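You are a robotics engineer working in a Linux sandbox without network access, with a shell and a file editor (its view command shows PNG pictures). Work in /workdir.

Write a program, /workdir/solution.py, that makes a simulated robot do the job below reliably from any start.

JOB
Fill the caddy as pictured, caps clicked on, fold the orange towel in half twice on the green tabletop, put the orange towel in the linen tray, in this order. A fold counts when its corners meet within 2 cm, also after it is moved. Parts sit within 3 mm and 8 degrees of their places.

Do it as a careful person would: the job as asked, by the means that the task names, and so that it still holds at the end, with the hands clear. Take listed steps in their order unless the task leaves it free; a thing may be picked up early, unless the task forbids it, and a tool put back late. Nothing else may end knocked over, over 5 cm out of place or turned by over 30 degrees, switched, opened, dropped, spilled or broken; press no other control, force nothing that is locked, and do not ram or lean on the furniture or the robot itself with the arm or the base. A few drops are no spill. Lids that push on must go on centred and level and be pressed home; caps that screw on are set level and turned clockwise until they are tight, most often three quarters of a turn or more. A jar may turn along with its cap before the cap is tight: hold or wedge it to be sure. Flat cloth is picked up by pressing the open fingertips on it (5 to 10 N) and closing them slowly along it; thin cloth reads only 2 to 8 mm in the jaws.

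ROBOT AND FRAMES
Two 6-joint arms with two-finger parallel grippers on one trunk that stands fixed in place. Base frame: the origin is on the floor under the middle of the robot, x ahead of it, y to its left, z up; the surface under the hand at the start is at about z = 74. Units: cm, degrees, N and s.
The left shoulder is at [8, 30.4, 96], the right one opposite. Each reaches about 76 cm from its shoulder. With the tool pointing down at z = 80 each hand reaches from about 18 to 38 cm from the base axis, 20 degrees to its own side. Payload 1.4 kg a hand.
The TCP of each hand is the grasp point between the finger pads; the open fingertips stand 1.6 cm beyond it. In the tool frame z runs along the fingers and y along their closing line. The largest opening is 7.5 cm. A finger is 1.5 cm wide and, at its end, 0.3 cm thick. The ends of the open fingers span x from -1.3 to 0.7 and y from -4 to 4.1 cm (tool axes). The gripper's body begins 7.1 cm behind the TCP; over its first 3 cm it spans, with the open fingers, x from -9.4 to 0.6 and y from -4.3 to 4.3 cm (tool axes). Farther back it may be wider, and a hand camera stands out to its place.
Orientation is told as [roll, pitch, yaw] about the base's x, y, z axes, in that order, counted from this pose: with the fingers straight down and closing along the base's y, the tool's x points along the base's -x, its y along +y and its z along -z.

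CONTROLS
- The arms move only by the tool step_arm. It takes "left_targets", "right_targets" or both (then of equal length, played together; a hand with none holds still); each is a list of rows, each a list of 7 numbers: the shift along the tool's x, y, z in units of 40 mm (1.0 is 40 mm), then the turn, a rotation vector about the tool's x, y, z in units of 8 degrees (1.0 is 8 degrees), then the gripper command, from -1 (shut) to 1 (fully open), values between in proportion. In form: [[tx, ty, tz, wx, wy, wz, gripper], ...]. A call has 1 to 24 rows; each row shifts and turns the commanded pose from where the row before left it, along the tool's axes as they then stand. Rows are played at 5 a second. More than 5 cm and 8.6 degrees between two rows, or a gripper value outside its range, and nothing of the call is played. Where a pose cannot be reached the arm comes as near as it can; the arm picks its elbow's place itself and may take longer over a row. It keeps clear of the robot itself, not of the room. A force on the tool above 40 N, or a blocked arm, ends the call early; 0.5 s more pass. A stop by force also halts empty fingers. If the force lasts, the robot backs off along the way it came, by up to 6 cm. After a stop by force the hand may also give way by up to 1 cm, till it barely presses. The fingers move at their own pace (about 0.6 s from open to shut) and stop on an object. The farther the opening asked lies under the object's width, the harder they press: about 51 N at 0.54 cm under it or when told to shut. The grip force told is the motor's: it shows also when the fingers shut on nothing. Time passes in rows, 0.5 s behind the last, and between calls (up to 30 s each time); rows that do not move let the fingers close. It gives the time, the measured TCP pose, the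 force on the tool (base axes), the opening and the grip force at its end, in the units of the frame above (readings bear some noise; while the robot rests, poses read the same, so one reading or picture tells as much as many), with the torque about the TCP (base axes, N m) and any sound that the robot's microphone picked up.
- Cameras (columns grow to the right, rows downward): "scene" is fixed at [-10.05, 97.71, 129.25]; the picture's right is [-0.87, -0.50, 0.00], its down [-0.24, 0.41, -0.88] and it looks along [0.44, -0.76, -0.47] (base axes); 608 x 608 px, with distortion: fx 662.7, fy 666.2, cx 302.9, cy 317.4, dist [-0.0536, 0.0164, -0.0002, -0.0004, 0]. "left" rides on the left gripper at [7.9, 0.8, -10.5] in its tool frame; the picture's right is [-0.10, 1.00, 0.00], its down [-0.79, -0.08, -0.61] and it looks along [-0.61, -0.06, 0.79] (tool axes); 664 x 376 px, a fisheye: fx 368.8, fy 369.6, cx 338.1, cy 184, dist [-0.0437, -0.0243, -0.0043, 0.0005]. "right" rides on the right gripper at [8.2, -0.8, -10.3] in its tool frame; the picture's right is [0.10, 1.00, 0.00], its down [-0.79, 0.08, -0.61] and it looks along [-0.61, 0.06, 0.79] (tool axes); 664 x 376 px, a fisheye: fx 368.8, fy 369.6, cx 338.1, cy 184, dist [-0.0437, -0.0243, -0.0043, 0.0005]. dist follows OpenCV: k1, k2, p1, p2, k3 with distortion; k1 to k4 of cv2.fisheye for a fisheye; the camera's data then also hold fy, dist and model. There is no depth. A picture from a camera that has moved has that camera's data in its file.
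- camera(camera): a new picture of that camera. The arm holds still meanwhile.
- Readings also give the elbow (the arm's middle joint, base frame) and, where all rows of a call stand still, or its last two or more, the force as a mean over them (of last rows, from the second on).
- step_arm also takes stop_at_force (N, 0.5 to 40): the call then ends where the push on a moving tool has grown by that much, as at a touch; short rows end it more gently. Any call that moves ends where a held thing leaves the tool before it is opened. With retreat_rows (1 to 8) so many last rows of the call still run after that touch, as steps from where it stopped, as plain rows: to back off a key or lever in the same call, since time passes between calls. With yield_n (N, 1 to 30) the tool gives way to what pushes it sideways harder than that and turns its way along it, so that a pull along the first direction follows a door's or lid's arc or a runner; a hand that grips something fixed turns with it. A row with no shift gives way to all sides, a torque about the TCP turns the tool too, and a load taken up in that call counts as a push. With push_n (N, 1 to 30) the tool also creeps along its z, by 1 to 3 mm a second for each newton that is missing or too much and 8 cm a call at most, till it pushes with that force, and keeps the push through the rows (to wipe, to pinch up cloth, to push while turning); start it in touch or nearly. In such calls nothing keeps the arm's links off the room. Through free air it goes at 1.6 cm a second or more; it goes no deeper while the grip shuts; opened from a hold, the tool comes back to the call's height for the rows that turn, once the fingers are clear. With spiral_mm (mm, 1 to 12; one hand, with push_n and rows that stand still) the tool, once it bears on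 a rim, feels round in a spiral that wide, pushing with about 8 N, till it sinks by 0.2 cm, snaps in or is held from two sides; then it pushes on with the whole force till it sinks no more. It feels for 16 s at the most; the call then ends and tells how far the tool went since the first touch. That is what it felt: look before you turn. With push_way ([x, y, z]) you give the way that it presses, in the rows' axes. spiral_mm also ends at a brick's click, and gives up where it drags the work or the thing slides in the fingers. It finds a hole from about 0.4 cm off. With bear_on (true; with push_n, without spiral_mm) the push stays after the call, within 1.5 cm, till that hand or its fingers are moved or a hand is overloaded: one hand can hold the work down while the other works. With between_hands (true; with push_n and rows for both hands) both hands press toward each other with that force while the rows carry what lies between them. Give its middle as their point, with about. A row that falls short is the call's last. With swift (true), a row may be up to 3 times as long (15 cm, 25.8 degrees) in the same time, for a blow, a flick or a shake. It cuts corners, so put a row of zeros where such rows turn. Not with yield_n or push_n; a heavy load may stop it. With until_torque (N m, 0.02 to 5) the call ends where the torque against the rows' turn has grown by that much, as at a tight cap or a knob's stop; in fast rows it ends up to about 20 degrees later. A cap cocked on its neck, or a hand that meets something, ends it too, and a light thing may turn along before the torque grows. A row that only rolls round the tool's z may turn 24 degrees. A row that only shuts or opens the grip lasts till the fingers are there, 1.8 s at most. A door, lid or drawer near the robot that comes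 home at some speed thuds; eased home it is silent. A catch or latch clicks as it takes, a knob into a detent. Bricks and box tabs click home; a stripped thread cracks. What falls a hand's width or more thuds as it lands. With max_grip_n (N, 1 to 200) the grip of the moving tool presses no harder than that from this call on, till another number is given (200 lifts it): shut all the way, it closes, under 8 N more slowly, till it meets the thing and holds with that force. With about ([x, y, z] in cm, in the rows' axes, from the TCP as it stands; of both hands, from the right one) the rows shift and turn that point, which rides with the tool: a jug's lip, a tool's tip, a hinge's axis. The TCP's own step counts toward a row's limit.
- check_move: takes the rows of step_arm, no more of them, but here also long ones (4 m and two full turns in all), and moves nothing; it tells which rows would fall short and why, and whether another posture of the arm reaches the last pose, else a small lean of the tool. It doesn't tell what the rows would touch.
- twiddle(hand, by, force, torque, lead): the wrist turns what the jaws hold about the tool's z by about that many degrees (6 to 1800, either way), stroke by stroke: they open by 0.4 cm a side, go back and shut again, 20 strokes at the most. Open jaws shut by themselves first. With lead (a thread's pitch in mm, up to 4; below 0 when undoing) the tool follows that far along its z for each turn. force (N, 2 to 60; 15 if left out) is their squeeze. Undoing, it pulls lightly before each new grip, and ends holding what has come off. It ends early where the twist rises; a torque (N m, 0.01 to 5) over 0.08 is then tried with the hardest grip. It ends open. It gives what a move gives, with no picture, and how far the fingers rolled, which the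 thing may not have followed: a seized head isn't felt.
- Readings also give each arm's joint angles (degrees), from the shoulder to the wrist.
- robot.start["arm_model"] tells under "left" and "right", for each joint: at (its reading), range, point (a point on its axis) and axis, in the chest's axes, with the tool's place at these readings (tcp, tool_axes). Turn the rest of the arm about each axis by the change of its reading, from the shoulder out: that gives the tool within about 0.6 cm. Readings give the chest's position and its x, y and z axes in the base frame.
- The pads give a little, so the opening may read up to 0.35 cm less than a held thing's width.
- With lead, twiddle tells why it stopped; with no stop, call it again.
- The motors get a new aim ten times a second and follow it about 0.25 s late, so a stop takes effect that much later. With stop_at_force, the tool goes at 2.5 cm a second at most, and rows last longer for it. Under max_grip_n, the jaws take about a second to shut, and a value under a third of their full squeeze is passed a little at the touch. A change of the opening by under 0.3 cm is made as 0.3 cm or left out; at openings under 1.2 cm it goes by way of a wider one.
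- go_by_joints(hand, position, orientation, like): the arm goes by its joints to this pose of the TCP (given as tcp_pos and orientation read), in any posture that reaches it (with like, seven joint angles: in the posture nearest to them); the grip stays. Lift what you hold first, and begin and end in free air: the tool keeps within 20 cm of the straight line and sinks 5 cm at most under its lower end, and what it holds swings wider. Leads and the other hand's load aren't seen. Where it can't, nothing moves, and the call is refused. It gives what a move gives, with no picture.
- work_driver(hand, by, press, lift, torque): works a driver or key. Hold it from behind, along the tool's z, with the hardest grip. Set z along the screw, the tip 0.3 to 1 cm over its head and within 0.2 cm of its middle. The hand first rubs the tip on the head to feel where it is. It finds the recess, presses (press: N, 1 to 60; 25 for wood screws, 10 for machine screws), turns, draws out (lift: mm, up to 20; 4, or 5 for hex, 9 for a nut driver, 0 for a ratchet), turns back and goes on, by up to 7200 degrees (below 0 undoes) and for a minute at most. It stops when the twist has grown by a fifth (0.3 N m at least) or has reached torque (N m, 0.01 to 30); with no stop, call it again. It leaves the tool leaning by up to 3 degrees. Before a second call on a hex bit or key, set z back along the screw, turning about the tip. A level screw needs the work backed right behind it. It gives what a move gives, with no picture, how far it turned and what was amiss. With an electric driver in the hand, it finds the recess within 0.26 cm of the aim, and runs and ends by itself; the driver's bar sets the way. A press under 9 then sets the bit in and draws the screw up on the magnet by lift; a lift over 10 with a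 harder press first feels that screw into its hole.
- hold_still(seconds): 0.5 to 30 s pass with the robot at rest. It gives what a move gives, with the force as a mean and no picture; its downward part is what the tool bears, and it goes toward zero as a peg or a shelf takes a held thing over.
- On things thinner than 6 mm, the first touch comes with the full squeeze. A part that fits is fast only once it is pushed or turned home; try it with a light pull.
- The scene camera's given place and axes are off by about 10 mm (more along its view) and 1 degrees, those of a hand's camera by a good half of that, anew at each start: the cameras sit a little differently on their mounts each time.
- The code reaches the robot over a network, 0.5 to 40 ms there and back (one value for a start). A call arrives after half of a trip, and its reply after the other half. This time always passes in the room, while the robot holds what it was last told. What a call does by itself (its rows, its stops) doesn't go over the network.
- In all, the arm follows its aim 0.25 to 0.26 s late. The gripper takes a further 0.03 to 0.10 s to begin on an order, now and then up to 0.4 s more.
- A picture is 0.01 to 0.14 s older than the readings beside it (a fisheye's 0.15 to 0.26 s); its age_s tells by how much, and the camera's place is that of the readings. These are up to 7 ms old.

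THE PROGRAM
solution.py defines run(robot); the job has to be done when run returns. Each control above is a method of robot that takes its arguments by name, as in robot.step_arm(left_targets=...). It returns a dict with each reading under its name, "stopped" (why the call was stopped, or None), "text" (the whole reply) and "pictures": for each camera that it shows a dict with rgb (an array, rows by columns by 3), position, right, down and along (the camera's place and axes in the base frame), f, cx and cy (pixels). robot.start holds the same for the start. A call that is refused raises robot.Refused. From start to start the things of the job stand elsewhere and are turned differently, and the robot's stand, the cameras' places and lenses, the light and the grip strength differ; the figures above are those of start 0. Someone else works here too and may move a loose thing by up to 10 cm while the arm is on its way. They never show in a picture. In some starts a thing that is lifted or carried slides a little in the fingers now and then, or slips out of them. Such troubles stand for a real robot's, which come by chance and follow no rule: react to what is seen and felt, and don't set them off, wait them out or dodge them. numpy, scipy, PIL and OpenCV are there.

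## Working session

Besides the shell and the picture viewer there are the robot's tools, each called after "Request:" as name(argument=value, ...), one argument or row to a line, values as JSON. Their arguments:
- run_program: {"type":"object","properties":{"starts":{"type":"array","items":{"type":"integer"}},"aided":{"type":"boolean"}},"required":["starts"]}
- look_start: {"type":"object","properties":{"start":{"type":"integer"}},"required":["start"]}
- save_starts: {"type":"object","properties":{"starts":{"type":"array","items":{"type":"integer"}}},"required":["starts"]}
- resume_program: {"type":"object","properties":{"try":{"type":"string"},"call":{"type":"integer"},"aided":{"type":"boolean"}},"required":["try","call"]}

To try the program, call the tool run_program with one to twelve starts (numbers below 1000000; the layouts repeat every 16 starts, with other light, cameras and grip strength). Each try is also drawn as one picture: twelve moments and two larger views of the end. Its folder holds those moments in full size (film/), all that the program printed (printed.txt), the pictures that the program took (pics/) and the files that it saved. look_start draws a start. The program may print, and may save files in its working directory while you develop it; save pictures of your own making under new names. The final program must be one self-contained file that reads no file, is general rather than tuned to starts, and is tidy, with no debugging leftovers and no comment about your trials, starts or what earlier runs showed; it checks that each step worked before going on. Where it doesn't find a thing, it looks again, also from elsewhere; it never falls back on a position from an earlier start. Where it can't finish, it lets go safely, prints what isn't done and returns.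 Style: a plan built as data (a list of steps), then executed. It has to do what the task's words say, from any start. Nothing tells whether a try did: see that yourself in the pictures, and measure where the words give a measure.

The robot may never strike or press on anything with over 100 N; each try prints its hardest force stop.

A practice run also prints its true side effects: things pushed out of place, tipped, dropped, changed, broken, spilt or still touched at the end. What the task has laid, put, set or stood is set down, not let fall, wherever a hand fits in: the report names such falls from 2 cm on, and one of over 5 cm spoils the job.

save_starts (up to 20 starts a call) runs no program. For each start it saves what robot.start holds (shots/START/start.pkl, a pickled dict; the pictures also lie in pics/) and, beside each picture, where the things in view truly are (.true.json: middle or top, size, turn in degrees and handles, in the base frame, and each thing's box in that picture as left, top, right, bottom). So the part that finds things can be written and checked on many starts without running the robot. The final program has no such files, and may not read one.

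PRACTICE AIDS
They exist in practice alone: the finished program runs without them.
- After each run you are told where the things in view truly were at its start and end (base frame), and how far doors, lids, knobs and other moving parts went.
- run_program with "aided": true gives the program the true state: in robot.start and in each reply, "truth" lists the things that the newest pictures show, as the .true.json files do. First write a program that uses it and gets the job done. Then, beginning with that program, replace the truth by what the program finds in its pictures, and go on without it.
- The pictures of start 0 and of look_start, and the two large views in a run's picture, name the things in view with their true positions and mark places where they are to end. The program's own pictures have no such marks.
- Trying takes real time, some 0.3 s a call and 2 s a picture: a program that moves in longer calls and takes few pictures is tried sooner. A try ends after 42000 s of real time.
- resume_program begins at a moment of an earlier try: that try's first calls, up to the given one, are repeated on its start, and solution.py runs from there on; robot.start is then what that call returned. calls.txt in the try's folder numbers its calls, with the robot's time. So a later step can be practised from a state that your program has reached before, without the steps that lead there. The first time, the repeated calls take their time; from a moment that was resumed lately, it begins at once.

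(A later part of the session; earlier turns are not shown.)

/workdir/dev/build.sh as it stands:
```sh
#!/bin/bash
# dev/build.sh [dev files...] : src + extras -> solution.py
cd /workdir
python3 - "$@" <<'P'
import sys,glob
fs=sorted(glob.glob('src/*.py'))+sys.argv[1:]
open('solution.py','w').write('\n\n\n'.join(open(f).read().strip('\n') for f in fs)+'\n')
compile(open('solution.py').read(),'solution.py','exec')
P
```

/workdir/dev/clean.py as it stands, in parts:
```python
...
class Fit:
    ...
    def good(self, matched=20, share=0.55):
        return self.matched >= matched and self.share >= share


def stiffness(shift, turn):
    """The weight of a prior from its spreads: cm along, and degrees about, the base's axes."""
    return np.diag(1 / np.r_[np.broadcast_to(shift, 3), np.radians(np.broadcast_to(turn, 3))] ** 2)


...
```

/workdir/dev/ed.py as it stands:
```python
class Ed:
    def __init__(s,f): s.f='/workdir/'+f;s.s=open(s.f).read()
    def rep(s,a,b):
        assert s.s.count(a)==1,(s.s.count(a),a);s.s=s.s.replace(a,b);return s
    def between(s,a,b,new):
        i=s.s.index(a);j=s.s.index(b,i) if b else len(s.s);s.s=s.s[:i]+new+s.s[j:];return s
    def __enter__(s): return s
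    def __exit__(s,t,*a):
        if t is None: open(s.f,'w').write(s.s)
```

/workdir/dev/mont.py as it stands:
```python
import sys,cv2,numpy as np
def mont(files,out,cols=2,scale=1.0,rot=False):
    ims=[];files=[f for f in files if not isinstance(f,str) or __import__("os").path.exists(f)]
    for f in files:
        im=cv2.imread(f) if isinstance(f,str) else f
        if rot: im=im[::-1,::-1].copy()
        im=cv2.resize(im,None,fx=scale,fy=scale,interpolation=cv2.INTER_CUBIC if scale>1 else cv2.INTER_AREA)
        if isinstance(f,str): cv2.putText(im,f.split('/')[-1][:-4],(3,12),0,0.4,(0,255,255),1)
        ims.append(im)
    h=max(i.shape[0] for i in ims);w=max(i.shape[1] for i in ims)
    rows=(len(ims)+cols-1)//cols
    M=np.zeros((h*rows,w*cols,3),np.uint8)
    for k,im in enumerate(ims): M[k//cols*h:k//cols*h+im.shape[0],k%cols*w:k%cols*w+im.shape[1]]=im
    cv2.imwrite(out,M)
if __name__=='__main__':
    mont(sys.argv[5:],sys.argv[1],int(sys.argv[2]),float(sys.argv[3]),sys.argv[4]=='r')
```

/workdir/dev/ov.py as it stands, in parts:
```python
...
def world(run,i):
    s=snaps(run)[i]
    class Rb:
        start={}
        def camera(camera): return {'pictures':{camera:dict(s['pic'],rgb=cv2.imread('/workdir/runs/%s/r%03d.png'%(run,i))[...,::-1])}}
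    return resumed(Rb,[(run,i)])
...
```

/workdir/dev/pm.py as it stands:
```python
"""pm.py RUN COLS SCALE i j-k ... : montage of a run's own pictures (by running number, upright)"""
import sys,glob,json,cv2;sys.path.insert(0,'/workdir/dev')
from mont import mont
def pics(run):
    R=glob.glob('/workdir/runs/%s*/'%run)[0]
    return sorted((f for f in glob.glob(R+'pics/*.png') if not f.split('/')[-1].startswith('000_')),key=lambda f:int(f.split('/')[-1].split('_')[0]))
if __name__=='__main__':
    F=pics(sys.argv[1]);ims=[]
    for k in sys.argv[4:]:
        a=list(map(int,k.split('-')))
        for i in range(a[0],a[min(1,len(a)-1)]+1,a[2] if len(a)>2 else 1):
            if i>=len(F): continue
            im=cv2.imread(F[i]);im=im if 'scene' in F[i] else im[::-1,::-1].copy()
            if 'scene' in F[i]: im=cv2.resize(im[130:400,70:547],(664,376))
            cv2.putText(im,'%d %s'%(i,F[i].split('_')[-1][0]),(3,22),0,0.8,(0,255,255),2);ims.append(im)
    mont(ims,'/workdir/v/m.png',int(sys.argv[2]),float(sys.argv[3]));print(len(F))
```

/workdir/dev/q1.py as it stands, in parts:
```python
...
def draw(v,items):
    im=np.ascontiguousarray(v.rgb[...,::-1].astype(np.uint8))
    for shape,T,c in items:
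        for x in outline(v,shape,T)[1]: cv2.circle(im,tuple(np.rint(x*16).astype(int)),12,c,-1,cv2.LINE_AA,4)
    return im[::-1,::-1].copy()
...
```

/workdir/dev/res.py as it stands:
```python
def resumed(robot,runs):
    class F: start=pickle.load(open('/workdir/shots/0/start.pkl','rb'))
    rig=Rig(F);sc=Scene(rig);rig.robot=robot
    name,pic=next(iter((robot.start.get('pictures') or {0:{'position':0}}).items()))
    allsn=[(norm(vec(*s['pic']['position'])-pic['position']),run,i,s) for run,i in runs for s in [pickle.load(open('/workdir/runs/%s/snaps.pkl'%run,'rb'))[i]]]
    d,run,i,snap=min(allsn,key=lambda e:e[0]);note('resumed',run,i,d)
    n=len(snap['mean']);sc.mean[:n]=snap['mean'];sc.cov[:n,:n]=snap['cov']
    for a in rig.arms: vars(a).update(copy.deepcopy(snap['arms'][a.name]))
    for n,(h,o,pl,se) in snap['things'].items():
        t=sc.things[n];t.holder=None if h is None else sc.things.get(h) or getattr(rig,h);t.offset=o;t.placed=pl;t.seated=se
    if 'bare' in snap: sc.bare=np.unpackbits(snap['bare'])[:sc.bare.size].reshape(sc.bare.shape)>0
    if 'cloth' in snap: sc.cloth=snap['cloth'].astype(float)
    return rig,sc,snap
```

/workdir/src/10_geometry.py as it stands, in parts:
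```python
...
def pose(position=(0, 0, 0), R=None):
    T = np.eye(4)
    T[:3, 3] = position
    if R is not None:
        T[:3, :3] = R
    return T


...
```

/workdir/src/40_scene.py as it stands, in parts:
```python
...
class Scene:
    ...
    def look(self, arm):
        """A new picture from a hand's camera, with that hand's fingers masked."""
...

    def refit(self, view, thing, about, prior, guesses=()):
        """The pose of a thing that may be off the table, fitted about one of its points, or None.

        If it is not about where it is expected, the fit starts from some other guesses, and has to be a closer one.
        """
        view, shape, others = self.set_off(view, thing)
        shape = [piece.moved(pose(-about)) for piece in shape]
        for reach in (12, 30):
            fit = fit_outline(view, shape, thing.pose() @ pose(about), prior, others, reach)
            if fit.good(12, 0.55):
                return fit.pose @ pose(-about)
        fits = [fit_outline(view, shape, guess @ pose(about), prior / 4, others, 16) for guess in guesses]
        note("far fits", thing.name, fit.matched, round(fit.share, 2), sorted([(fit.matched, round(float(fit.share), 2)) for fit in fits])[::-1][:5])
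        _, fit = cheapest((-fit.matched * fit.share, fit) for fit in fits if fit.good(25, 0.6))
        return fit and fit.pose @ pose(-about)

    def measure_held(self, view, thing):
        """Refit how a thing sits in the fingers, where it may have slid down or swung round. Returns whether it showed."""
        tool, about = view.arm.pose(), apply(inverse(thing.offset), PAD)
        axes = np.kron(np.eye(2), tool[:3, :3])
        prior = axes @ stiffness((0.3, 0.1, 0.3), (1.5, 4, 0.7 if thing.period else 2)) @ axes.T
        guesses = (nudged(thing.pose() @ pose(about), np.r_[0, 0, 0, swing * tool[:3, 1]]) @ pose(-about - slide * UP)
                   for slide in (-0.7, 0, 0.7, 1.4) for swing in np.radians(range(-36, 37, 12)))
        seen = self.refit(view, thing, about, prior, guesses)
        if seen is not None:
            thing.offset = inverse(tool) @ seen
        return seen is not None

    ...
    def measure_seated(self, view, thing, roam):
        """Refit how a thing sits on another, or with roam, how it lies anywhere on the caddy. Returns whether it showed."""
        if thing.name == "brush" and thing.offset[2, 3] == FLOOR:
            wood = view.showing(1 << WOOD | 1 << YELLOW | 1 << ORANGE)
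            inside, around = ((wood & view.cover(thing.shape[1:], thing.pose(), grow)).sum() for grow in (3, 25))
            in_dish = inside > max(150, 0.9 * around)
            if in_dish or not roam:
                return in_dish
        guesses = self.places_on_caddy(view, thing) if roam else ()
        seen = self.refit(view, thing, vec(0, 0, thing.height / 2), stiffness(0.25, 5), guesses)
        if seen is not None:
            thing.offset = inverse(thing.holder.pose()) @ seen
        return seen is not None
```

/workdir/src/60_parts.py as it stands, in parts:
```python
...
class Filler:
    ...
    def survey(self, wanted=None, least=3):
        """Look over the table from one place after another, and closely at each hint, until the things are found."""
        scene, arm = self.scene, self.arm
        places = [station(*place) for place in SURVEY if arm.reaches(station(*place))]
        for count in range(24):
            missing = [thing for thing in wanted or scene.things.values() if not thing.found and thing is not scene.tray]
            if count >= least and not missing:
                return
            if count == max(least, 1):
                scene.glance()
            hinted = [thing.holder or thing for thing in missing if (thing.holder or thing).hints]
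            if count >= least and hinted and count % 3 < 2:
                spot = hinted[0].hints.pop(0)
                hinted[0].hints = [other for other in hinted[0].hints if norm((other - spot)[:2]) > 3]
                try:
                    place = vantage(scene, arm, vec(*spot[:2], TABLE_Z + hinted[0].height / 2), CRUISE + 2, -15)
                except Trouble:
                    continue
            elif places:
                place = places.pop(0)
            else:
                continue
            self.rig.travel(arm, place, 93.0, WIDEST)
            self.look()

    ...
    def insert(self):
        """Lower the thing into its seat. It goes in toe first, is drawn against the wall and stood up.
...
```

```bash
cd /workdir && cat dev/ov.py | head -60; cat dev/q2.py; grep -c . /tmp/q5.txt; grep False /tmp/q5.txt | grep -E "bottle|mug" | tail -n +2 | cut -c1-200
```

```text
"""offline views from a run's snapshots"""
import glob,pickle,sys,os,re,functools
sys.path.insert(0,'/workdir/dev')
from mont import mont
for f in sorted(glob.glob('/workdir/src/*.py')): exec(open(f).read())
def note(*a): pass
np.set_printoptions(suppress=True,linewidth=200,precision=2)
exec(open('/workdir/dev/res.py').read().replace("pickle.load(open('/workdir/runs/%s/snaps.pkl'%run,'rb'))","snaps(run)"))
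@functools.cache
def snaps(run): return pickle.load(open('/workdir/runs/%s/snaps.pkl'%run,'rb'))
def oldview(run,i):
    run=glob.glob('/workdir/runs/%s*'%run)[0].split('/')[-1];s=snaps(run)[i]
    class Rb:
        start={}
        def camera(camera): return {'pictures':{camera:dict(s['pic'],rgb=cv2.imread('/workdir/runs/%s/r%03d.png'%(run,i))[...,::-1])}}
    rig,sc,snap=resumed(Rb,[(run,i)]);return sc.look(getattr(rig,s['arm']))
def world(run,i):
    s=snaps(run)[i]
    class Rb:
        start={}
        def camera(camera): return {'pictures':{camera:dict(s['pic'],rgb=cv2.imread('/workdir/runs/%s/r%03d.png'%(run,i))[...,::-1])}}
    return resumed(Rb,[(run,i)])
def stepsnap(run,name):
    return [int(re.search(r'\[(\d+)',l).group(1)) for l in open('/workdir/runs/%s/log.txt'%run) if 'STEP '+name in l]
FULL=[r for r in ['072_start45','073_start50','073_start55','081_start64','081_start70','086_start65','086_start67','087_start68','087_start74','088_start72','088_start75','089_start73','089_start76','089_start78','089_start79','091_start85','091_start87','091_start88','091_start108'] if os.path.getsize('/workdir/runs/%s/snaps.pkl'%r)]
"""replay a clean run's own pictures through a Scene"""
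import sys,json;sys.path.insert(0,'/workdir/dev')
import ov
from ov import *
from pm import pics
from q1 import draw
class Replay:
    def __init__(s,run):
        s.F=pics(run);s.start=pickle.load(open('/workdir/shots/%s/start.pkl'%run.split('start')[1],'rb'));s.rig=Rig(s);s.sc=Scene(s.rig);s.arm=s.rig.left
    def camera(s,camera): return {'pictures':{camera:s.d}}
    def look(s,i,width=7.5):
        f=s.F[i];s.d=json.load(open(f[:-4]+'.json'));s.d['rgb']=cv2.imread(f)[...,::-1];a=s.arm
        T=camera_pose(s.d)@inverse(a.mount);q=a.joints_for(T,margin=-10);q=a.kin.solve(T,a.q if q is None else q,-5);a.travelled+=norm(q-a.q);a.q=q;a.width=width
        return s.sc.look(a)
    def update(s,i,width=7.5):
        v=s.look(i,width);u=v.copy();s.sc.update(v);u.pose=v.pose;return u
    def seat(s,n):
        for k in SEATS[:n]: s.sc.things[k.thing].put_on(s.sc.things[k.base],pose(k.at),True)
if __name__=='__main__':
    ov.note=lambda *a:print('   ',*a)
    R=Replay('101_start139');sc=R.sc;ims=[]
    for i in (0,1,2,4,5): R.update(i)
    R.update(6,6.2);R.update(7,6.2);t=sc.things['blue bottle'];o=inverse(R.arm.pose())@t.pose();o[1,3]-=apply(o,(0,0,6.6))[1];t.put_on(R.arm,o)
    import time
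    for i in range(8,25):
        v=R.look(i,3.65);t0=time.time();ok=sc.measure_held(v,t);o=t.offset;print(i,ok,apply(inverse(o),PAD),round(math.degrees(math.atan2(o[0,2],-o[2,2])),1),apply(inverse(sc.caddy.pose()),t.pose()[:3,3])-SEATS[0].at,round(time.time()-t0,2));ims.append(draw(v,[(t.shape,t.pose(),(0,0,255))]));sc.update(v)
    mont(ims[:4]+ims[-4:],'/workdir/v/m.png',4,0.6)
188
089_start73 23 pink bottle False 0.00 0.0 (57, np.float64(0.54), [(59, 0.55), (58, 0.55), (58, 0.55), (57, 0.54), (54, 0.5)])
089_start73 24 pink bottle False 0.00 0.0 (49, np.float64(0.49), [(51, 0.52), (50, 0.52), (50, 0.51), (46, 0.46), (45, 0.45)])
089_start76 25 pink bottle False 0.00 0.0 (41, np.float64(0.54), [(42, 0.55), (42, 0.54), (42, 0.54), (42, 0.54), (41, 0.53)])
089_start78 97 mug False 0.00 0.0 (24, np.float64(0.49), [(28, 0.5), (27, 0.52), (26, 0.51), (26, 0.5), (26, 0.38)])
089_start79 8 blue bottle False 0.00 0.0 (25, np.float64(0.46), [(33, 0.57), (32, 0.55), (30, 0.57), (30, 0.56), (29, 0.55)])
091_start85 19 green bottle False 0.00 0.0 (50, np.float64(0.49), [(53, 0.5), (51, 0.51), (51, 0.5), (50, 0.51), (50, 0.5)])
091_start85 20 green bottle False 0.00 0.0 (50, np.float64(0.54), [(51, 0.55), (51, 0.54), (51, 0.54), (50, 0.54), (50, 0.54)])
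091_start85 21 green bottle False 0.00 0.0 (45, np.float64(0.52), [(47, 0.55), (47, 0.55), (47, 0.55), (46, 0.52), (46, 0.52)])
091_start85 23 green bottle False 0.00 0.0 (38, np.float64(0.51), [(38, 0.5), (37, 0.5), (37, 0.49), (37, 0.49), (37, 0.49)])
091_start85 31 pink bottle False 0.00 0.0 (41, np.float64(0.53), [(42, 0.55), (42, 0.55), (41, 0.54), (41, 0.54), (41, 0.53)])
091_start87 19 green bottle False 0.00 0.0 (32, np.float64(0.52), [(34, 0.55), (33, 0.54), (33, 0.4), (33, 0.4), (32, 0.52)])
091_start87 23 green bottle False 0.00 0.0 (30, np.float64(0.52), [(32, 0.53), (31, 0.54), (31, 0.53), (31, 0.52), (31, 0.52)])
092_start83 16 green bottle False 0.00 0.0 (29, np.float64(0.46), [(31, 0.5), (31, 0.5), (31, 0.49), (30, 0.48), (30, 0.48)])
092_start90 15 green bottle False 0.00 0.0 (37, np.float64(0.51), [(44, 0.46), (43, 0.43), (40, 0.56), (39, 0.54), (39, 0.54)])
092_start90 23 pink bottle False 0.00 0.0 (50, np.float64(0.53), [(56, 0.55), (55, 0.59), (55, 0.57), (54, 0.56), (54, 0.56)])
093_start89 29 pink bottle False 0.00 0.0 (57, np.float64(0.51), [(57, 0.52), (56, 0.52), (56, 0.52), (56, 0.52), (56, 0.51)])
093_start91 16 green bottle False 0.00 0.0 (37, np.float64(0.51), [(44, 0.49), (44, 0.48), (43, 0.52), (43, 0.51), (43, 0.51)])
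093_start91 17 green bottle False 0.00 0.0 (31, np.float64(0.52), [(35, 0.59), (34, 0.56), (33, 0.57), (33, 0.55), (33, 0.54)])
093_start93 9 blue bottle False 0.00 0.0 (32, np.float64(0.53), [(34, 0.55), (34, 0.55), (34, 0.55), (34, 0.54), (33, 0.55)])
093_start93 16 green bottle False 0.00 0.0 (33, np.float64(0.46), [(43, 0.57), (43, 0.57), (42, 0.58), (42, 0.57), (41, 0.56)])
093_start93 17 green bottle False 0.00 0.0 (32, np.float64(0.46), [(40, 0.56), (39, 0.54), (39, 0.54), (38, 0.55), (38, 0.54)])
093_start95 15 green bottle False 0.00 0.0 (31, np.float64(0.52), [(33, 0.54), (32, 0.53), (31, 0.52), (31, 0.51), (31, 0.5)])
093_start95 16 green bottle False 0.00 0.0 (31, np.float64(0.47), [(34, 0.52), (32, 0.48), (32, 0.48), (31, 0.48), (31, 0.48)])
100_start117 16 green bottle False 0.00 0.0 (36, np.float64(0.55), [(40, 0.44), (38, 0.42), (36, 0.51), (36, 0.51), (36, 0.43)])
100_start117 24 pink bottle False 0.00 0.0 (35, np.float64(0.49), [(37, 0.52), (36, 0.49), (35, 0.49), (35, 0.48), (34, 0.48)])
100_start117 25 pink bottle False 0.00 0.0 (21, np.float64(0.46), [(35, 0.45), (35, 0.44), (34, 0.43), (34, 0.43), (27, 0.5)])
100_start135 9 blue bottle False 0.00 0.0 (38, np.float64(0.54), [(40, 0.53), (39, 0.53), (38, 0.56), (38, 0.54), (38, 0.54)])
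100_start135 16 green bottle False 0.00 0.0 (40, np.float64(0.53), [(44, 0.57), (44, 0.57), (44, 0.56), (44, 0.56), (44, 0.55)])
100_start135 24 pink bottle False 0.00 0.0 (59, np.float64(0.52), [(63, 0.53), (60, 0.52), (59, 0.51), (59, 0.51), (59, 0.51)])
100_start135 25 pink bottle False 0.00 0.0 (55, np.float64(0.52), [(60, 0.56), (58, 0.55), (58, 0.55), (58, 0.55), (57, 0.54)])
100_start135 26 pink bottle False 0.00 0.0 (42, np.float64(0.49), [(41, 0.48), (41, 0.48), (41, 0.48), (40, 0.47), (39, 0.45)])
```

```bash
cd /workdir && cat dev/q1.py | head -30; cat > dev/q6.py <<'P'
import sys;sys.path.insert(0,'/workdir/dev')
import ov
from ov import *
from q1 import draw
ims=[]
for run,i,name in [('089_start79',16,'green bottle'),('092_start80',84,'mug'),('093_start91',62,'soap'),('093_start84',65,'brush'),('100_start117',55,'soap'),('093_start94',16,'green bottle')]:
    rig,sc,_=world(run,i);v=sc.look(rig.left);th=sc.things[name];T=th.pose();ok=sc.measure_held(v,th)
    ims.append(draw(v,[(th.shape,T,(0,0,255)),(th.shape,th.pose(),(255,255,0))]))
mont(ims,'/workdir/v/m.png',2,1.0)
P
python3 dev/q6.py
```

```text
import sys,json;sys.path.insert(0,'/workdir/dev')
from ov import *
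from pm import pics
def load(f):
    d=json.load(open(f[:-4]+'.json'));d['rgb']=cv2.imread(f)[...,::-1];return View(d)
MOUNT=camera_pose(dict(position=[7.9,0.8,-10.5],right=[-0.10,1,0],down=[-0.79,-0.08,-0.61],along=[-0.61,-0.06,0.79]))
def draw(v,items):
    im=np.ascontiguousarray(v.rgb[...,::-1].astype(np.uint8))
    for shape,T,c in items:
        for x in outline(v,shape,T)[1]: cv2.circle(im,tuple(np.rint(x*16).astype(int)),12,c,-1,cv2.LINE_AA,4)
    return im[::-1,::-1].copy()
if __name__=='__main__':
    F=pics('101_start139');shape=bottle_shape(BLUE);fingers=finger_shape(3.7);off=None;ims=[]
    for i in range(8,25):
        v=load(F[i])
        if off is None:
            tool=fit_outline(v,fingers,v.pose@inverse(MOUNT),stiffness(.6,1),reach=40,against_dark=True).pose;mount=inverse(tool)@v.pose
            off=inverse(tool)@pose(apply(tool,PAD)-6.6*UP)
        tool=v.pose@inverse(mount)
        v.labels[v.cover(fingers,tool,5)&v.showing(1<<DARK|1<<GREY)]=UNSEEN;v.labels[v.cover(fingers,tool,1)]=UNSEEN
        axes=np.kron(np.eye(2),tool[:3,:3]);prior=axes@stiffness((0.3,0.1,0.3),(1.5,4,2))@axes.T
        about=apply(inverse(off),PAD);sh=[p.moved(pose(-about)) for p in shape];res=[]
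        for a in (0,-12,12,-24,24,-36,36):
            T=tool@pose(PAD,rot((0,math.radians(a),0)))@pose(-PAD)@off
            f=fit_outline(v,sh,T@pose(about),prior,reach=12);o=inverse(tool)@f.pose@pose(-about)
            res.append((f.matched,f.share,math.degrees(math.atan2(o[0,2],-o[2,2])),o))
        print(i,' | '.join('%3d %.2f %5.1f'%r[:3] for r in res))
        off=max(res,key=lambda r:r[0]*r[1])[3];ims.append(draw(v,[(shape,tool@off,(0,0,255))]))
    mont(ims[:4]+ims[-4:],'/workdir/v/m.png',4,0.6)
```

View /workdir/v/m.png

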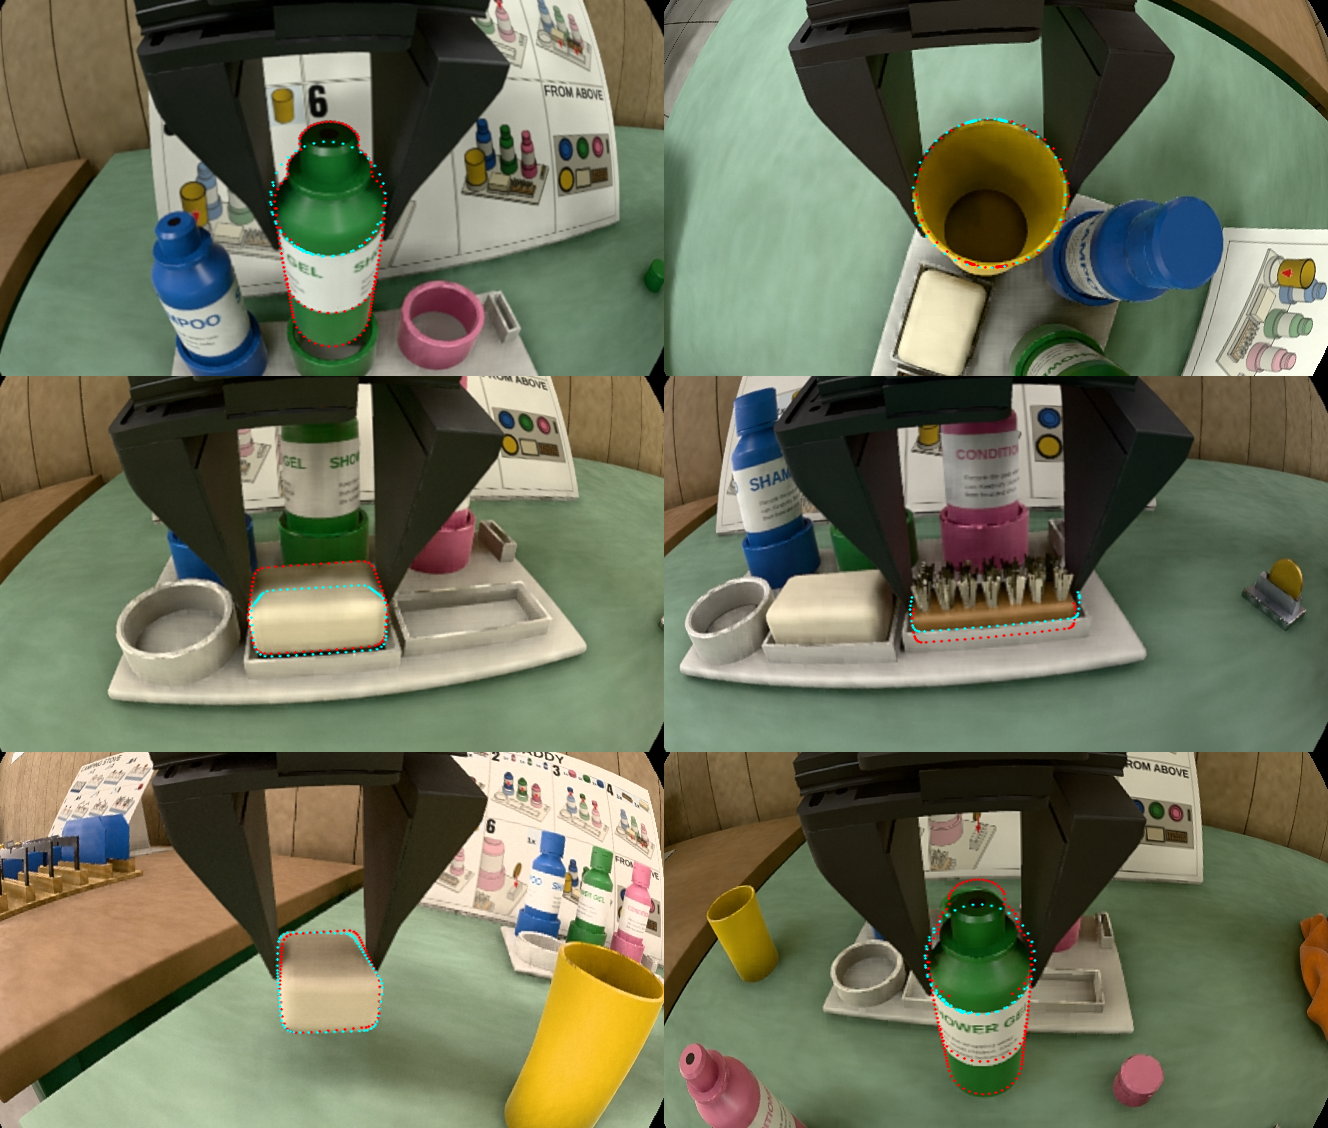

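```bash
cd /workdir && cat > /tmp/e.py <<'P'
import sys;sys.path.insert(0,'/workdir/dev')
from ed import Ed
with Ed('src/40_scene.py') as e:
    e.rep('def refit(self, view, thing, about, prior, guesses=()):','def refit(self, view, thing, about, prior, guesses, closer):')
    e.rep('if fit.good(25, 0.6))','if fit.good(*closer))')
    e.rep('seen = self.refit(view, thing, about, prior, guesses)','seen = self.refit(view, thing, about, prior, guesses if thing.name.endswith("bottle") else (), (60, 0.68))')
    e.rep('stiffness(0.25, 5), guesses)','stiffness(0.25, 5), guesses, (25, 0.6))')
P
python3 /tmp/e.py && grep -n "refit(" src/*.py && python3 dev/q2.py 2>&1 | tail -40 & 
cd /workdir; sleep 2; cat dev/q3.py; python3 dev/q3.py 2>&1 | tail -40; wait
```

```text
src/40_scene.py:270:    def refit(self, view, thing, about, prior, guesses, closer):
src/40_scene.py:293:        seen = self.refit(view, thing, about, prior, guesses if thing.name.endswith("bottle") else (), (60, 0.68))
src/40_scene.py:313:        seen = self.refit(view, thing, vec(0, 0, thing.height / 2), stiffness(0.25, 5), guesses, (25, 0.6))
import sys;sys.path.insert(0,'/workdir/dev')
from q2 import *
import time
ov.note=lambda *a:print('      ',*a)
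ims=[]
def trial(R,name,k,idx):
    sc=R.sc;t=sc.things[name]
    for i in idx:
        if 'left' not in R.F[i]: continue
        t.lose();t.put_on(sc.caddy,pose(SEATS[k].at));u=R.update(i);t0=time.time();ok=sc.measure_seated(u,t,True)
        print(name,i,ok,t.offset[:3,3]-SEATS[k].at,round(tilt_of(t.offset),1),round(bearing(t.offset[:3,0])),'dist',round(norm(u.eye-t.pose()[:3,3])),round(time.time()-t0,1))
        im=draw(u,[(sc.set_off(u,t)[1],t.pose(),(0,0,255) if ok else (255,255,0))]);x,y=(np.array([663,375])-u.project(t.pose()[:3,3])).astype(int);x=np.clip(x,110,553);y=np.clip(y,65,310);ims.append(cv2.resize(im[y-65:y+65,x-110:x+110],(664,376)))
    t.lose()
for run,first,name,k,idx in (('101_start140',(0,1,2),'soap',6,(62,74,76,77,84)),('101_start148',(0,1,2),'soap',6,(55,57,58)),('101_start137',(0,1,2),'brush',7,(64,70,72,73))):
    R=Replay(run);print(run)
    for i in first: R.update(i)
    R.seat(k);trial(R,name,k,idx)
mont(ims,'/workdir/v/m.png',4,0.6)
    far fits blue bottle 36 0.26 [(112, 0.79), (112, 0.79), (112, 0.79), (111, 0.8), (111, 0.8)]
8 True [ 0.29 -0.27  8.27] -23.0 [-34.41 -12.81   0.25] 0.82
9 True [ 0.3  -0.25  8.7 ] -23.4 [-0.14 -0.35  3.38] 0.03
10 True [-0.1   0.08  8.71] -41.3 [-0.59  0.18  2.28] 0.07
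11 True [-0.19  0.12  8.54] -50.5 [-0.32 -0.11  1.84] 0.03
12 True [-0.13  0.12  8.71] -41.3 [-0.41  0.12  2.45] 0.03
13 True [-0.16  0.18  8.58] -48.2 [-0.37 -0.18  1.89] 0.03
14 True [-0.18  0.18  8.74] -40.3 [-0.44  0.12  2.41] 0.03
15 True [-0.17  0.2   8.47] -51.8 [-0.37 -0.16  1.9 ] 0.03
16 True [-0.12  0.13  8.62] -41.3 [-0.86  0.    2.58] 0.03
17 True [-0.23  0.26  8.42] -54.0 [-0.87 -0.29  2.17] 0.03
18 True [-0.18  0.21  8.43] -51.7 [-2.24 -0.47  2.93] 0.03
19 True [-0.41  0.4   8.31] -63.0 [-2.11 -0.32  2.67] 0.03
20 True [-0.37  0.34  8.35] -58.9 [-3.08 -0.32  3.25] 0.03
21 True [-0.56  0.52  8.15] -70.9 [-2.87 -0.61  3.18] 0.03
22 True [-0.49  0.45  8.19] -70.5 [-7.26 -0.12  1.95] 0.03
23 True [-0.47  0.45  8.17] -72.8 [-6.93 -0.02  1.02] 0.03
24 True [-0.56  0.51  8.11] -73.6 [-39.82  -8.66   2.95] 0.02
101_start140
       far fits soap 0 0.0 [(13, 0.41), (8, 0.47), (7, 0.25)]
soap 62 False [0. 0. 0.] 0.0 0 dist 30 0.3
soap 74 True [0.01 0.05 0.15] 0.2 -2 dist 32 0.0
soap 76 True [0.06 0.09 0.09] 0.2 -2 dist 34 0.0
soap 77 True [0.03 0.08 0.09] 1.9 -1 dist 38 0.0
soap 84 True [-0.04 -0.07  0.14] 4.5 -2 dist 44 0.0
101_start148
soap 55 True [-0.11  0.07 -0.  ] 1.0 2 dist 33 0.0
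soap 57 True [-0.09  0.11 -0.01] 0.5 1 dist 36 0.0
soap 58 True [-0.08  0.1  -0.04] 1.0 1 dist 40 0.0
101_start137
       far fits brush 0 0.0 []
brush 64 False [0. 0. 0.] 0.0 0 dist 42 0.1
brush 70 True [0. 0. 0.] 0.0 0 dist 32 0.0
       far fits brush 0 0.0 [(0, 0.0)]
brush 72 False [0. 0. 0.] 0.0 0 dist 52 0.1
brush 73 True [0. 0. 0.] 0.0 0 dist 44 0.0
```

```bash
cd /workdir && dev/build.sh dev/dbg.py dev/res.py dev/tdbg.py dev/full.py dev/slip_test.py && sed -i 's/for count in range(24):/for count in range(24 if wanted is None else 5):/' solution.py && grep -n "for count in range" solution.py; cat dev/full.py
```

```text
1522:        for count in range(24 if wanted is None else 5):
2278:        for count in range(18, len(steps)):
def gap():
    C=truec()[:,:2];return round(float(cdist(C,C).max()),1)
_tell=tell
def tell(label=''): _tell(label+(' MAX %s'%gap() if 'orange towel' in TRUTH and gap()<12 else ''))
_finit=Folder.__init__
def _finit2(self,*a): _finit(self,*a);adopt(self,TDBG.get('snap'))
Folder.__init__=_finit2
def go_on(robot,runs=(),first=None,last=None,tries=None):
    global Scene
    rig,sc,snap=begin(robot,runs);TDBG['snap']=snap;S=Scene;Scene=lambda r:sc;steps=plan(rig);Scene=S;n=[s.name for s in steps]
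    steps=steps[n.index(first) if first else 0:n.index(last)+1 if last else None];n=[s.name for s in steps]
    steps=[s._replace(needs=s.needs if s.needs in n else None,tries=tries or s.tries) for s in steps]
    try: print('left:',execute(steps,rig))
    finally: dump()
```

Request:
run_program(
  starts=[141,142,144],
)

```text
start 141: the program ran to its end; ended at 1163 s after 323 calls; force stops 0; side effects: none; picture: runs/103_start141/film.png
truly, at the start (base frame, cm): shampoo bottle middle [37.0, 59.0, 79.1], turned 76.0 degrees; shower gel bottle middle [47.1, 9.5, 79.1], turned -134.0 degrees; conditioner bottle middle [37.0, 51.1, 79.1], turned -163.0 degrees; tooth mug middle [36.3, 10.5, 77.5], turned -70.0 degrees; guest soap middle [37.2, 33.3, 75.1], turned -106.0 degrees; small nail brush middle [45.2, 51.9, 75.2], turned -83.0 degrees; shower coin middle [38.3, 24.5, 75.8], turned -57.0 degrees; blue bottle cap middle [26.8, 36.3, 75.0], turned -127.0 degrees; green bottle cap middle [29.9, 29.5, 75.0], turned 172.0 degrees; pink bottle cap middle [33.9, 45.2, 75.0], turned -31.0 degrees; orange towel middle [49.5, -11.0, 76.0], its own corners [[45.7, -6.5, 74.2], [60.5, -13.2, 74.3], [57.0, -21.7, 74.6], [37.1, -4.6, 74.3]], 26% lying open; green tabletop top [57.0, -1.0, 74.0], turned 90.0 degrees; kit basket top [43.4, -33.0, 74.4], turned -92.0 degrees; token holder middle [38.5, 24.6, 74.7], turned -57.0 degrees; linen tray middle [43.4, -33.0, 76.2], turned -92.0 degrees
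truly, at the end (base frame, cm): shampoo bottle middle [58.2, 43.7, 79.9], turned 75.0 degrees; shower gel bottle middle [58.3, 37.6, 79.9], turned -109.0 degrees; conditioner bottle middle [58.3, 31.4, 79.9], turned -110.0 degrees; tooth mug middle [52.7, 44.4, 78.9], turned -30.0 degrees; guest soap middle [51.8, 38.3, 75.9], turned -89.0 degrees; small nail brush middle [51.9, 31.9, 76.5], turned -89.0 degrees; shower coin middle [58.3, 26.9, 76.1], turned -90.0 degrees; blue bottle cap middle [26.8, 36.3, 75.0], turned -127.0 degrees; green bottle cap middle [29.9, 29.5, 75.0], turned 172.0 degrees; pink bottle cap middle [33.9, 45.2, 75.0], turned -31.0 degrees; orange towel middle [49.5, -11.0, 76.0], its own corners [[45.7, -6.5, 74.2], [60.5, -13.2, 74.3], [57.0, -21.7, 74.6], [37.1, -4.6, 74.3]], 26% lying open; kit basket top [43.4, -33.0, 74.4], turned -92.0 degrees; shower caddy middle [55.0, 36.5, 75.7], turned -89.0 degrees; token holder middle [38.3, 24.7, 74.7], turned -58.0 degrees; leaflet middle [75.6, 29.1, 87.3], turned -81.0 degrees; linen tray middle [43.4, -33.0, 76.2], turned -92.0 degrees
blue bottle: it has slid in the fingers
pink bottle: stopped in row 5 (left hand): the held thing left the tool; the commanded pose is now the measured one
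pink bottle: stopped in row 5 (left hand): the held thing left the tool; the commanded pose is now the measured one
pink bottle: dropped
soap: dropped
soap: it has been moved
soap: it has been moved
brush: dropped
mug: dropped
mug: it does not show where it was
mug: it has been moved
mug: the hand has no room to take it
mug: the hand has no room to take it
mug: the hand has no room to take it
mug: the hand has no room to take it
mug: the hand has no room to take it
mug: the hand has no room to take it
mug: the hand has no room to take it
mug: the hand has no room to take it
mug: the hand has no room to take it
seat the mug: the mug would not go into its place
mug: the hand has no room to take it
mug: the hand has no room to take it
mug: the hand has no room to take it
mug: the hand has no room to take it
mug: the hand has no room to take it
mug: the hand has no room to take it
mug: the hand has no room to take it
mug: the hand has no room to take it
mug: the hand has no room to take it
mug: the hand has no room to take it
mug: the hand has no room to take it
mug: the hand has no room to take it
seat the mug: the mug would not go into its place
left: ['seat the mug']

start 142: the program ran to its end; ended at 518 s after 301 calls; force stops 0; side effects: none; picture: runs/103_start142/film.png
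truly, at the start (base frame, cm): shampoo bottle middle [21.0, 9.4, 79.1], turned -25.0 degrees; shower gel bottle middle [34.8, 35.1, 79.1], turned -176.0 degrees; conditioner bottle middle [28.2, 45.8, 79.1], turned 91.0 degrees; tooth mug middle [43.0, 56.7, 77.5], turned -165.0 degrees; guest soap middle [26.1, 33.6, 75.1], turned -32.0 degrees; small nail brush middle [27.0, 23.9, 75.2], turned -105.0 degrees; shower coin middle [27.5, 15.0, 75.8], turned -54.0 degrees; blue bottle cap middle [23.1, 54.5, 75.0], turned 53.0 degrees; green bottle cap middle [27.1, 39.9, 75.0], turned 134.0 degrees; pink bottle cap middle [34.9, 26.1, 75.0], turned 161.0 degrees; orange towel middle [45.5, -6.3, 76.1], its own corners [[43.7, -0.8, 74.2], [54.9, -12.7, 74.3], [48.3, -18.8, 75.2], [37.2, 3.9, 74.3]], 26% lying open; green tabletop top [47.0, -1.0, 74.0], turned 90.0 degrees; kit basket top [42.3, -44.5, 74.4], turned -66.0 degrees; token holder middle [27.7, 15.1, 74.7], turned -54.0 degrees; shower caddy middle [45.0, 36.5, 75.7], turned -90.0 degrees; leaflet middle [67.3, 34.0, 87.3], turned -85.0 degrees
truly, at the end (base frame, cm): shampoo bottle middle [48.2, 43.7, 79.9], turned 32.0 degrees; shower gel bottle middle [48.2, 37.5, 79.9], turned -177.0 degrees; conditioner bottle middle [48.2, 31.4, 79.9], turned 106.0 degrees; tooth mug middle [42.0, 44.3, 78.3], turned -157.0 degrees; guest soap middle [41.8, 38.3, 75.9], turned 90.0 degrees; small nail brush middle [41.9, 30.8, 76.5], turned -90.0 degrees; shower coin middle [48.4, 26.9, 76.1], turned -90.0 degrees; blue bottle cap middle [23.1, 54.5, 75.0], turned 53.0 degrees; green bottle cap middle [27.1, 39.9, 75.0], turned 134.0 degrees; pink bottle cap middle [34.9, 26.1, 75.0], turned 161.0 degrees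; orange towel middle [45.5, -6.3, 76.1], its own corners [[43.7, -0.8, 74.2], [54.9, -12.7, 74.3], [48.3, -18.8, 75.2], [37.2, 3.9, 74.3]], 26% lying open; kit basket top [42.3, -44.5, 74.4], turned -66.0 degrees; shower caddy middle [45.0, 36.5, 75.7], turned -90.0 degrees; token holder middle [27.6, 15.2, 74.7], turned -53.0 degrees; leaflet middle [67.3, 34.0, 87.3], turned -85.0 degrees; linen tray middle [42.3, -44.5, 76.2], turned -66.0 degrees
blue bottle: it does not show where it was
blue bottle: it does not show where it was
seat the blue bottle: the blue bottle is not to be found
blue bottle: it does not show where it was
blue bottle: it does not show where it was
pink bottle: dropped
pink bottle: it has been moved
soap: dropped
soap: it has been moved
brush: dropped
mug: dropped
left: []

start 144: the program ran to its end; ended at 501 s after 301 calls; force stops 0; side effects: none; picture: runs/103_start144/film.png
truly, at the start (base frame, cm): shampoo bottle middle [19.2, 56.8, 79.1], turned -134.0 degrees; shower gel bottle middle [36.9, 20.3, 79.1], turned 151.0 degrees; conditioner bottle middle [21.8, 31.2, 79.1], turned 36.0 degrees; tooth mug middle [19.0, 41.0, 77.5], turned -3.0 degrees; guest soap middle [34.1, 50.4, 75.1], turned -88.0 degrees; small nail brush middle [27.1, 49.6, 75.2], turned 32.0 degrees; shower coin middle [28.3, 24.3, 75.8], turned -100.0 degrees; blue bottle cap middle [29.1, 12.2, 75.0], turned 49.0 degrees; green bottle cap middle [44.3, 18.5, 75.0], turned 83.0 degrees; pink bottle cap middle [27.5, 37.0, 75.0], turned 96.0 degrees; orange towel middle [40.3, -12.3, 76.0], its own corners [[39.9, -6.4, 74.2], [48.2, -20.5, 74.3], [40.5, -25.2, 75.0], [33.3, 2.5, 74.3]], 26% lying open; green tabletop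 top [47.0, -1.0, 74.0], turned 90.0 degrees; kit basket top [37.0, -36.2, 74.4], turned -98.0 degrees; linen tray middle [37.0, -36.2, 76.2], turned -98.0 degrees; token holder middle [28.5, 24.2, 74.7], turned -100.0 degrees; shower caddy middle [45.0, 36.5, 75.7], turned -90.0 degrees
truly, at the end (base frame, cm): shampoo bottle middle [48.2, 43.7, 79.9], turned -142.0 degrees; shower gel bottle middle [48.3, 37.5, 79.9], turned 171.0 degrees; conditioner bottle middle [48.3, 31.3, 79.9], turned 113.0 degrees; tooth mug middle [41.9, 45.7, 78.5], turned 130.0 degrees; guest soap middle [41.8, 38.2, 75.9], turned -89.0 degrees; small nail brush middle [41.8, 31.5, 76.1], turned -90.0 degrees; shower coin middle [48.5, 26.8, 76.1], turned -90.0 degrees; blue bottle cap middle [29.1, 12.2, 75.0], turned 49.0 degrees; green bottle cap middle [44.3, 18.5, 75.0], turned 83.0 degrees; pink bottle cap middle [27.5, 37.0, 75.0], turned 96.0 degrees; orange towel middle [40.3, -12.3, 76.0], its own corners [[39.9, -6.4, 74.2], [48.2, -20.5, 74.3], [40.5, -25.2, 75.0], [33.3, 2.5, 74.3]], 26% lying open; green tabletop top [47.0, -1.0, 74.0], turned 90.0 degrees; kit basket top [37.0, -36.2, 74.4], turned -98.0 degrees; shower caddy middle [45.0, 36.5, 75.7], turned -90.0 degrees; token holder middle [28.5, 24.3, 74.7], turned -100.0 degrees; linen tray middle [37.0, -36.2, 76.2], turned -98.0 degrees
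blue bottle: it has slid in the fingers
pink bottle: dropped
soap: dropped
brush: dropped
brush: the fingers missed it
mug: it does not show where it was
mug: dropped
seat the mug: the mug is not to be found
seat the mug: the mug is not to be found
left: ['seat the mug']
```

```bash
cd /workdir; for s in 141 142; do echo == $s; awk '/STEP seat the brush/,/STEP seat the coin/' runs/103_start$s/log.txt | cut -c1-190 | head -60; done
```

```text
== 141
  [69 c204] STEP seat the brush
  [72 c210] took 6.3 1.38 [  0.17 -25.17   7.15] [  0.   -25.    -0.36] [ 0.06 -0.05 -0.07]
  [73 c213] held True [0.07 0.01 2.25] -24.2
  [73 c213] in hand [-0.01 -0.01 -0.01] [-0.03 -1.    0.  ]
  [74 c215] held True [0.04 0.01 2.28] -23.7
  [74 c215] TEST drop brush [-0.47  0.58 -0.  ]
  [74 c215] ## brush: dropped
  [80 c232] seated? brush True True [-3.17 -5.06  0.8 ] 0.0 0
  [81 c234] seated? brush True True [-3.17 -5.06  0.8 ] 0.0 0
  [82 c236] far fits brush 0 0.0 [(12, 0.39), (11, 0.31), (0, 0.0)]
  [82 c236] seated? brush True False [-3.17 -5.06  0.8 ] 0.0 0
  [83 c238] far fits brush 0 0.0 [(13, 0.42), (13, 0.39), (7, 0.44), (0, 0.0)]
  [83 c238] seated? brush True False [-3.17 -5.06  0.8 ] 0.0 0
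  [83 c238] took 2.38 1.78 [ -7.   -30.15  88.99] [ -8.   -30.    89.69] [-0.22 -0.52 -0.35]
  [84 c242] far fits brush 0 0.0 []
  [84 c242] held False [ 0.   -0.01  1.87] -30.1
  [84 c242] in hand [-0. -0.  0.] [0. 0. 0.]
  [85 c244] far fits brush 2 0.06 []
  [85 c244] held False [ 0.   -0.01  1.87] -30.1
  [86 c246] far fits brush 0 0.0 []
  [86 c246] held False [ 0.   -0.01  1.87] -30.1
  [87 c249] far fits brush 0 0.0 []
  [87 c249] held False [ 0.   -0.01  1.87] -30.1
  [87 c249] peck [0. 0. 0.] seen [0.3  0.07 0.12] 0.7 [-4.5  1.   2.2]
  [88 c253] seated? brush False True [-3.17 -5.06  0.8 ] 0.0 0
  [88 c253] check [ 0. -0. -0.] 0.0 [1. 0. 0.] False
  [88 c253] STEP seat the mug
  [91 c259] took 4.79 0.0 [ -0.72 -19.68 -20.31] [  0.   -20.    10.06] [-0.18  0.02 -0.22]
  [92 c263] held True [-0.14  0.14  5.42] -17.6
  [92 c263] in hand [-0.11 -0.02  0.12] [-0.35 -2.04  0.22]
  [93 c265] held True [-0.08  0.07  5.4 ] -14.9
  [93 c265] TEST drop mug [0. 0. 0.]
  [93 c265] ## mug: dropped
  [95 c273] ## mug: it does not show where it was
  [96 c276] ## mug: it has been moved
  [96 c276] ## mug: the hand has no room to take it
  [96 c276] ## mug: the hand has no room to take it
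  [96 c276] ## mug: the hand has no room to take it
  [96 c276] ## mug: the hand has no room to take it
  [96 c276] ## mug: the hand has no room to take it
  [96 c276] ## mug: the hand has no room to take it
  [96 c276] ## mug: the hand has no room to take it
  [96 c276] ## mug: the hand has no room to take it
  [96 c276] ## mug: the hand has no room to take it
  [96 c276] ## seat the mug: the mug would not go into its place
  [96 c276] fill:1584 < attempt:2891
  [96 c276] STEP seat the mug
  [96 c276] ## mug: the hand has no room to take it
  [96 c276] ## mug: the hand has no room to take it
  [96 c276] ## mug: the hand has no room to take it
  [96 c276] ## mug: the hand has no room to take it
  [96 c276] ## mug: the hand has no room to take it
  [96 c276] ## mug: the hand has no room to take it
  [96 c276] ## mug: the hand has no room to take it
  [96 c276] ## mug: the hand has no room to take it
  [96 c276] ## mug: the hand has no room to take it
  [96 c276] ## mug: the hand has no room to take it
  [96 c276] ## mug: the hand has no room to take it
  [96 c276] ## mug: the hand has no room to take it
  [96 c276] ## seat the mug: the mug would not go into its place
== 142
  [69 c190] STEP seat the brush
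  [72 c196] took 2.31 1.56 [  0.31 -30.2   74.82] [  0.  -30.   89.9] [-0.04 -0.15  0.03]
  [73 c199] held True [ 0.   -0.2   2.27] -29.5
  [73 c199] in hand [-0.13  0.    0.04] [-0.1  -0.66  0.01]
  [74 c201] held True [ 0.01 -0.16  2.24] -30.0
  [74 c201] TEST drop brush [ 0.03 -0.93 -0.  ]
  [74 c201] ## brush: dropped
  [80 c218] seated? brush True True [-3.17 -5.06  0.8 ] 0.0 0
  [81 c220] seated? brush True True [-3.17 -5.06  0.8 ] 0.0 0
  [82 c222] seated? brush True True [-3.17 -5.06  0.8 ] 0.0 0
  [83 c224] seated? brush True True [-3.17 -5.06  0.8 ] 0.0 0
  [83 c224] took 2.36 1.8 [ -7.33 -24.86  89.8 ] [ -8.   -25.    89.91] [-0.01 -0.18 -0.15]
  [84 c227] held True [-0.07 -0.02  2.01] -25.6
  [84 c227] in hand [-0.14 -0.07 -0.08] [-0.29  0.75  0.05]
  [85 c229] far fits brush 15 0.5 []
  [85 c229] held False [-0.07 -0.02  2.01] -25.6
  [86 c231] held True [-0.07  0.    2.  ] -25.9
  [87 c234] far fits brush 0 0.0 []
  [87 c234] held False [-0.07  0.    2.  ] -25.9
  [87 c234] peck [0. 0. 0.] seen [0.12 0.08 0.17] 0.3 [-3.9  0.8  2. ]
  [88 c238] seated? brush False True [-3.17 -5.06  0.8 ] 0.0 0
  [88 c238] check [-0.  0. -0.] 0.0 [1. 0. 0.] False
  [88 c238] STEP seat the mug
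  [91 c244] took 4.8 0.02 [ -0.05 -20.33  19.95] [ -0.   -20.    10.01] [-0.13 -0.   -0.36]
  [92 c247] held True [-0.13 -0.02  5.12] -22.9
  [92 c247] in hand [-0.13 -0.   -0.05] [-0.3   2.62  0.3 ]
  [93 c249] held True [-0.13 -0.01  5.13] -22.5
  [93 c249] TEST drop mug [0. 0. 0.]
  [93 c249] ## mug: dropped
  [98 c264] took 4.76 0.1 [ -0.67 -20.22  -5.45] [  0.   -20.     9.99] [ 0.02  0.11 -0.28]
  [99 c269] held True [0.52 0.1  5.17] -17.4
  [99 c269] in hand [ 0.36 -0.07 -0.29] [-1.09 -2.86  0.36]
  [100 c271] held True [0.72 0.07 4.89] -17.2
  [101 c273] held True [0.76 0.07 4.5 ] -18.4
  [102 c276] held True [0.75 0.07 4.45] -19.1
  [102 c276] peck [0. 0. 0.] seen [0.06 0.04 0.08] 0.5 [-0.6  0.6  0.9]
  [103 c281] seated? mug False True [-2.84  7.78  0.73] 1.7 0
  [103 c281] check [ 0.16  0.01 -0.07] 1.7 [ 1.   -0.01  0.03] False
  [103 c281] STEP seat the coin
```

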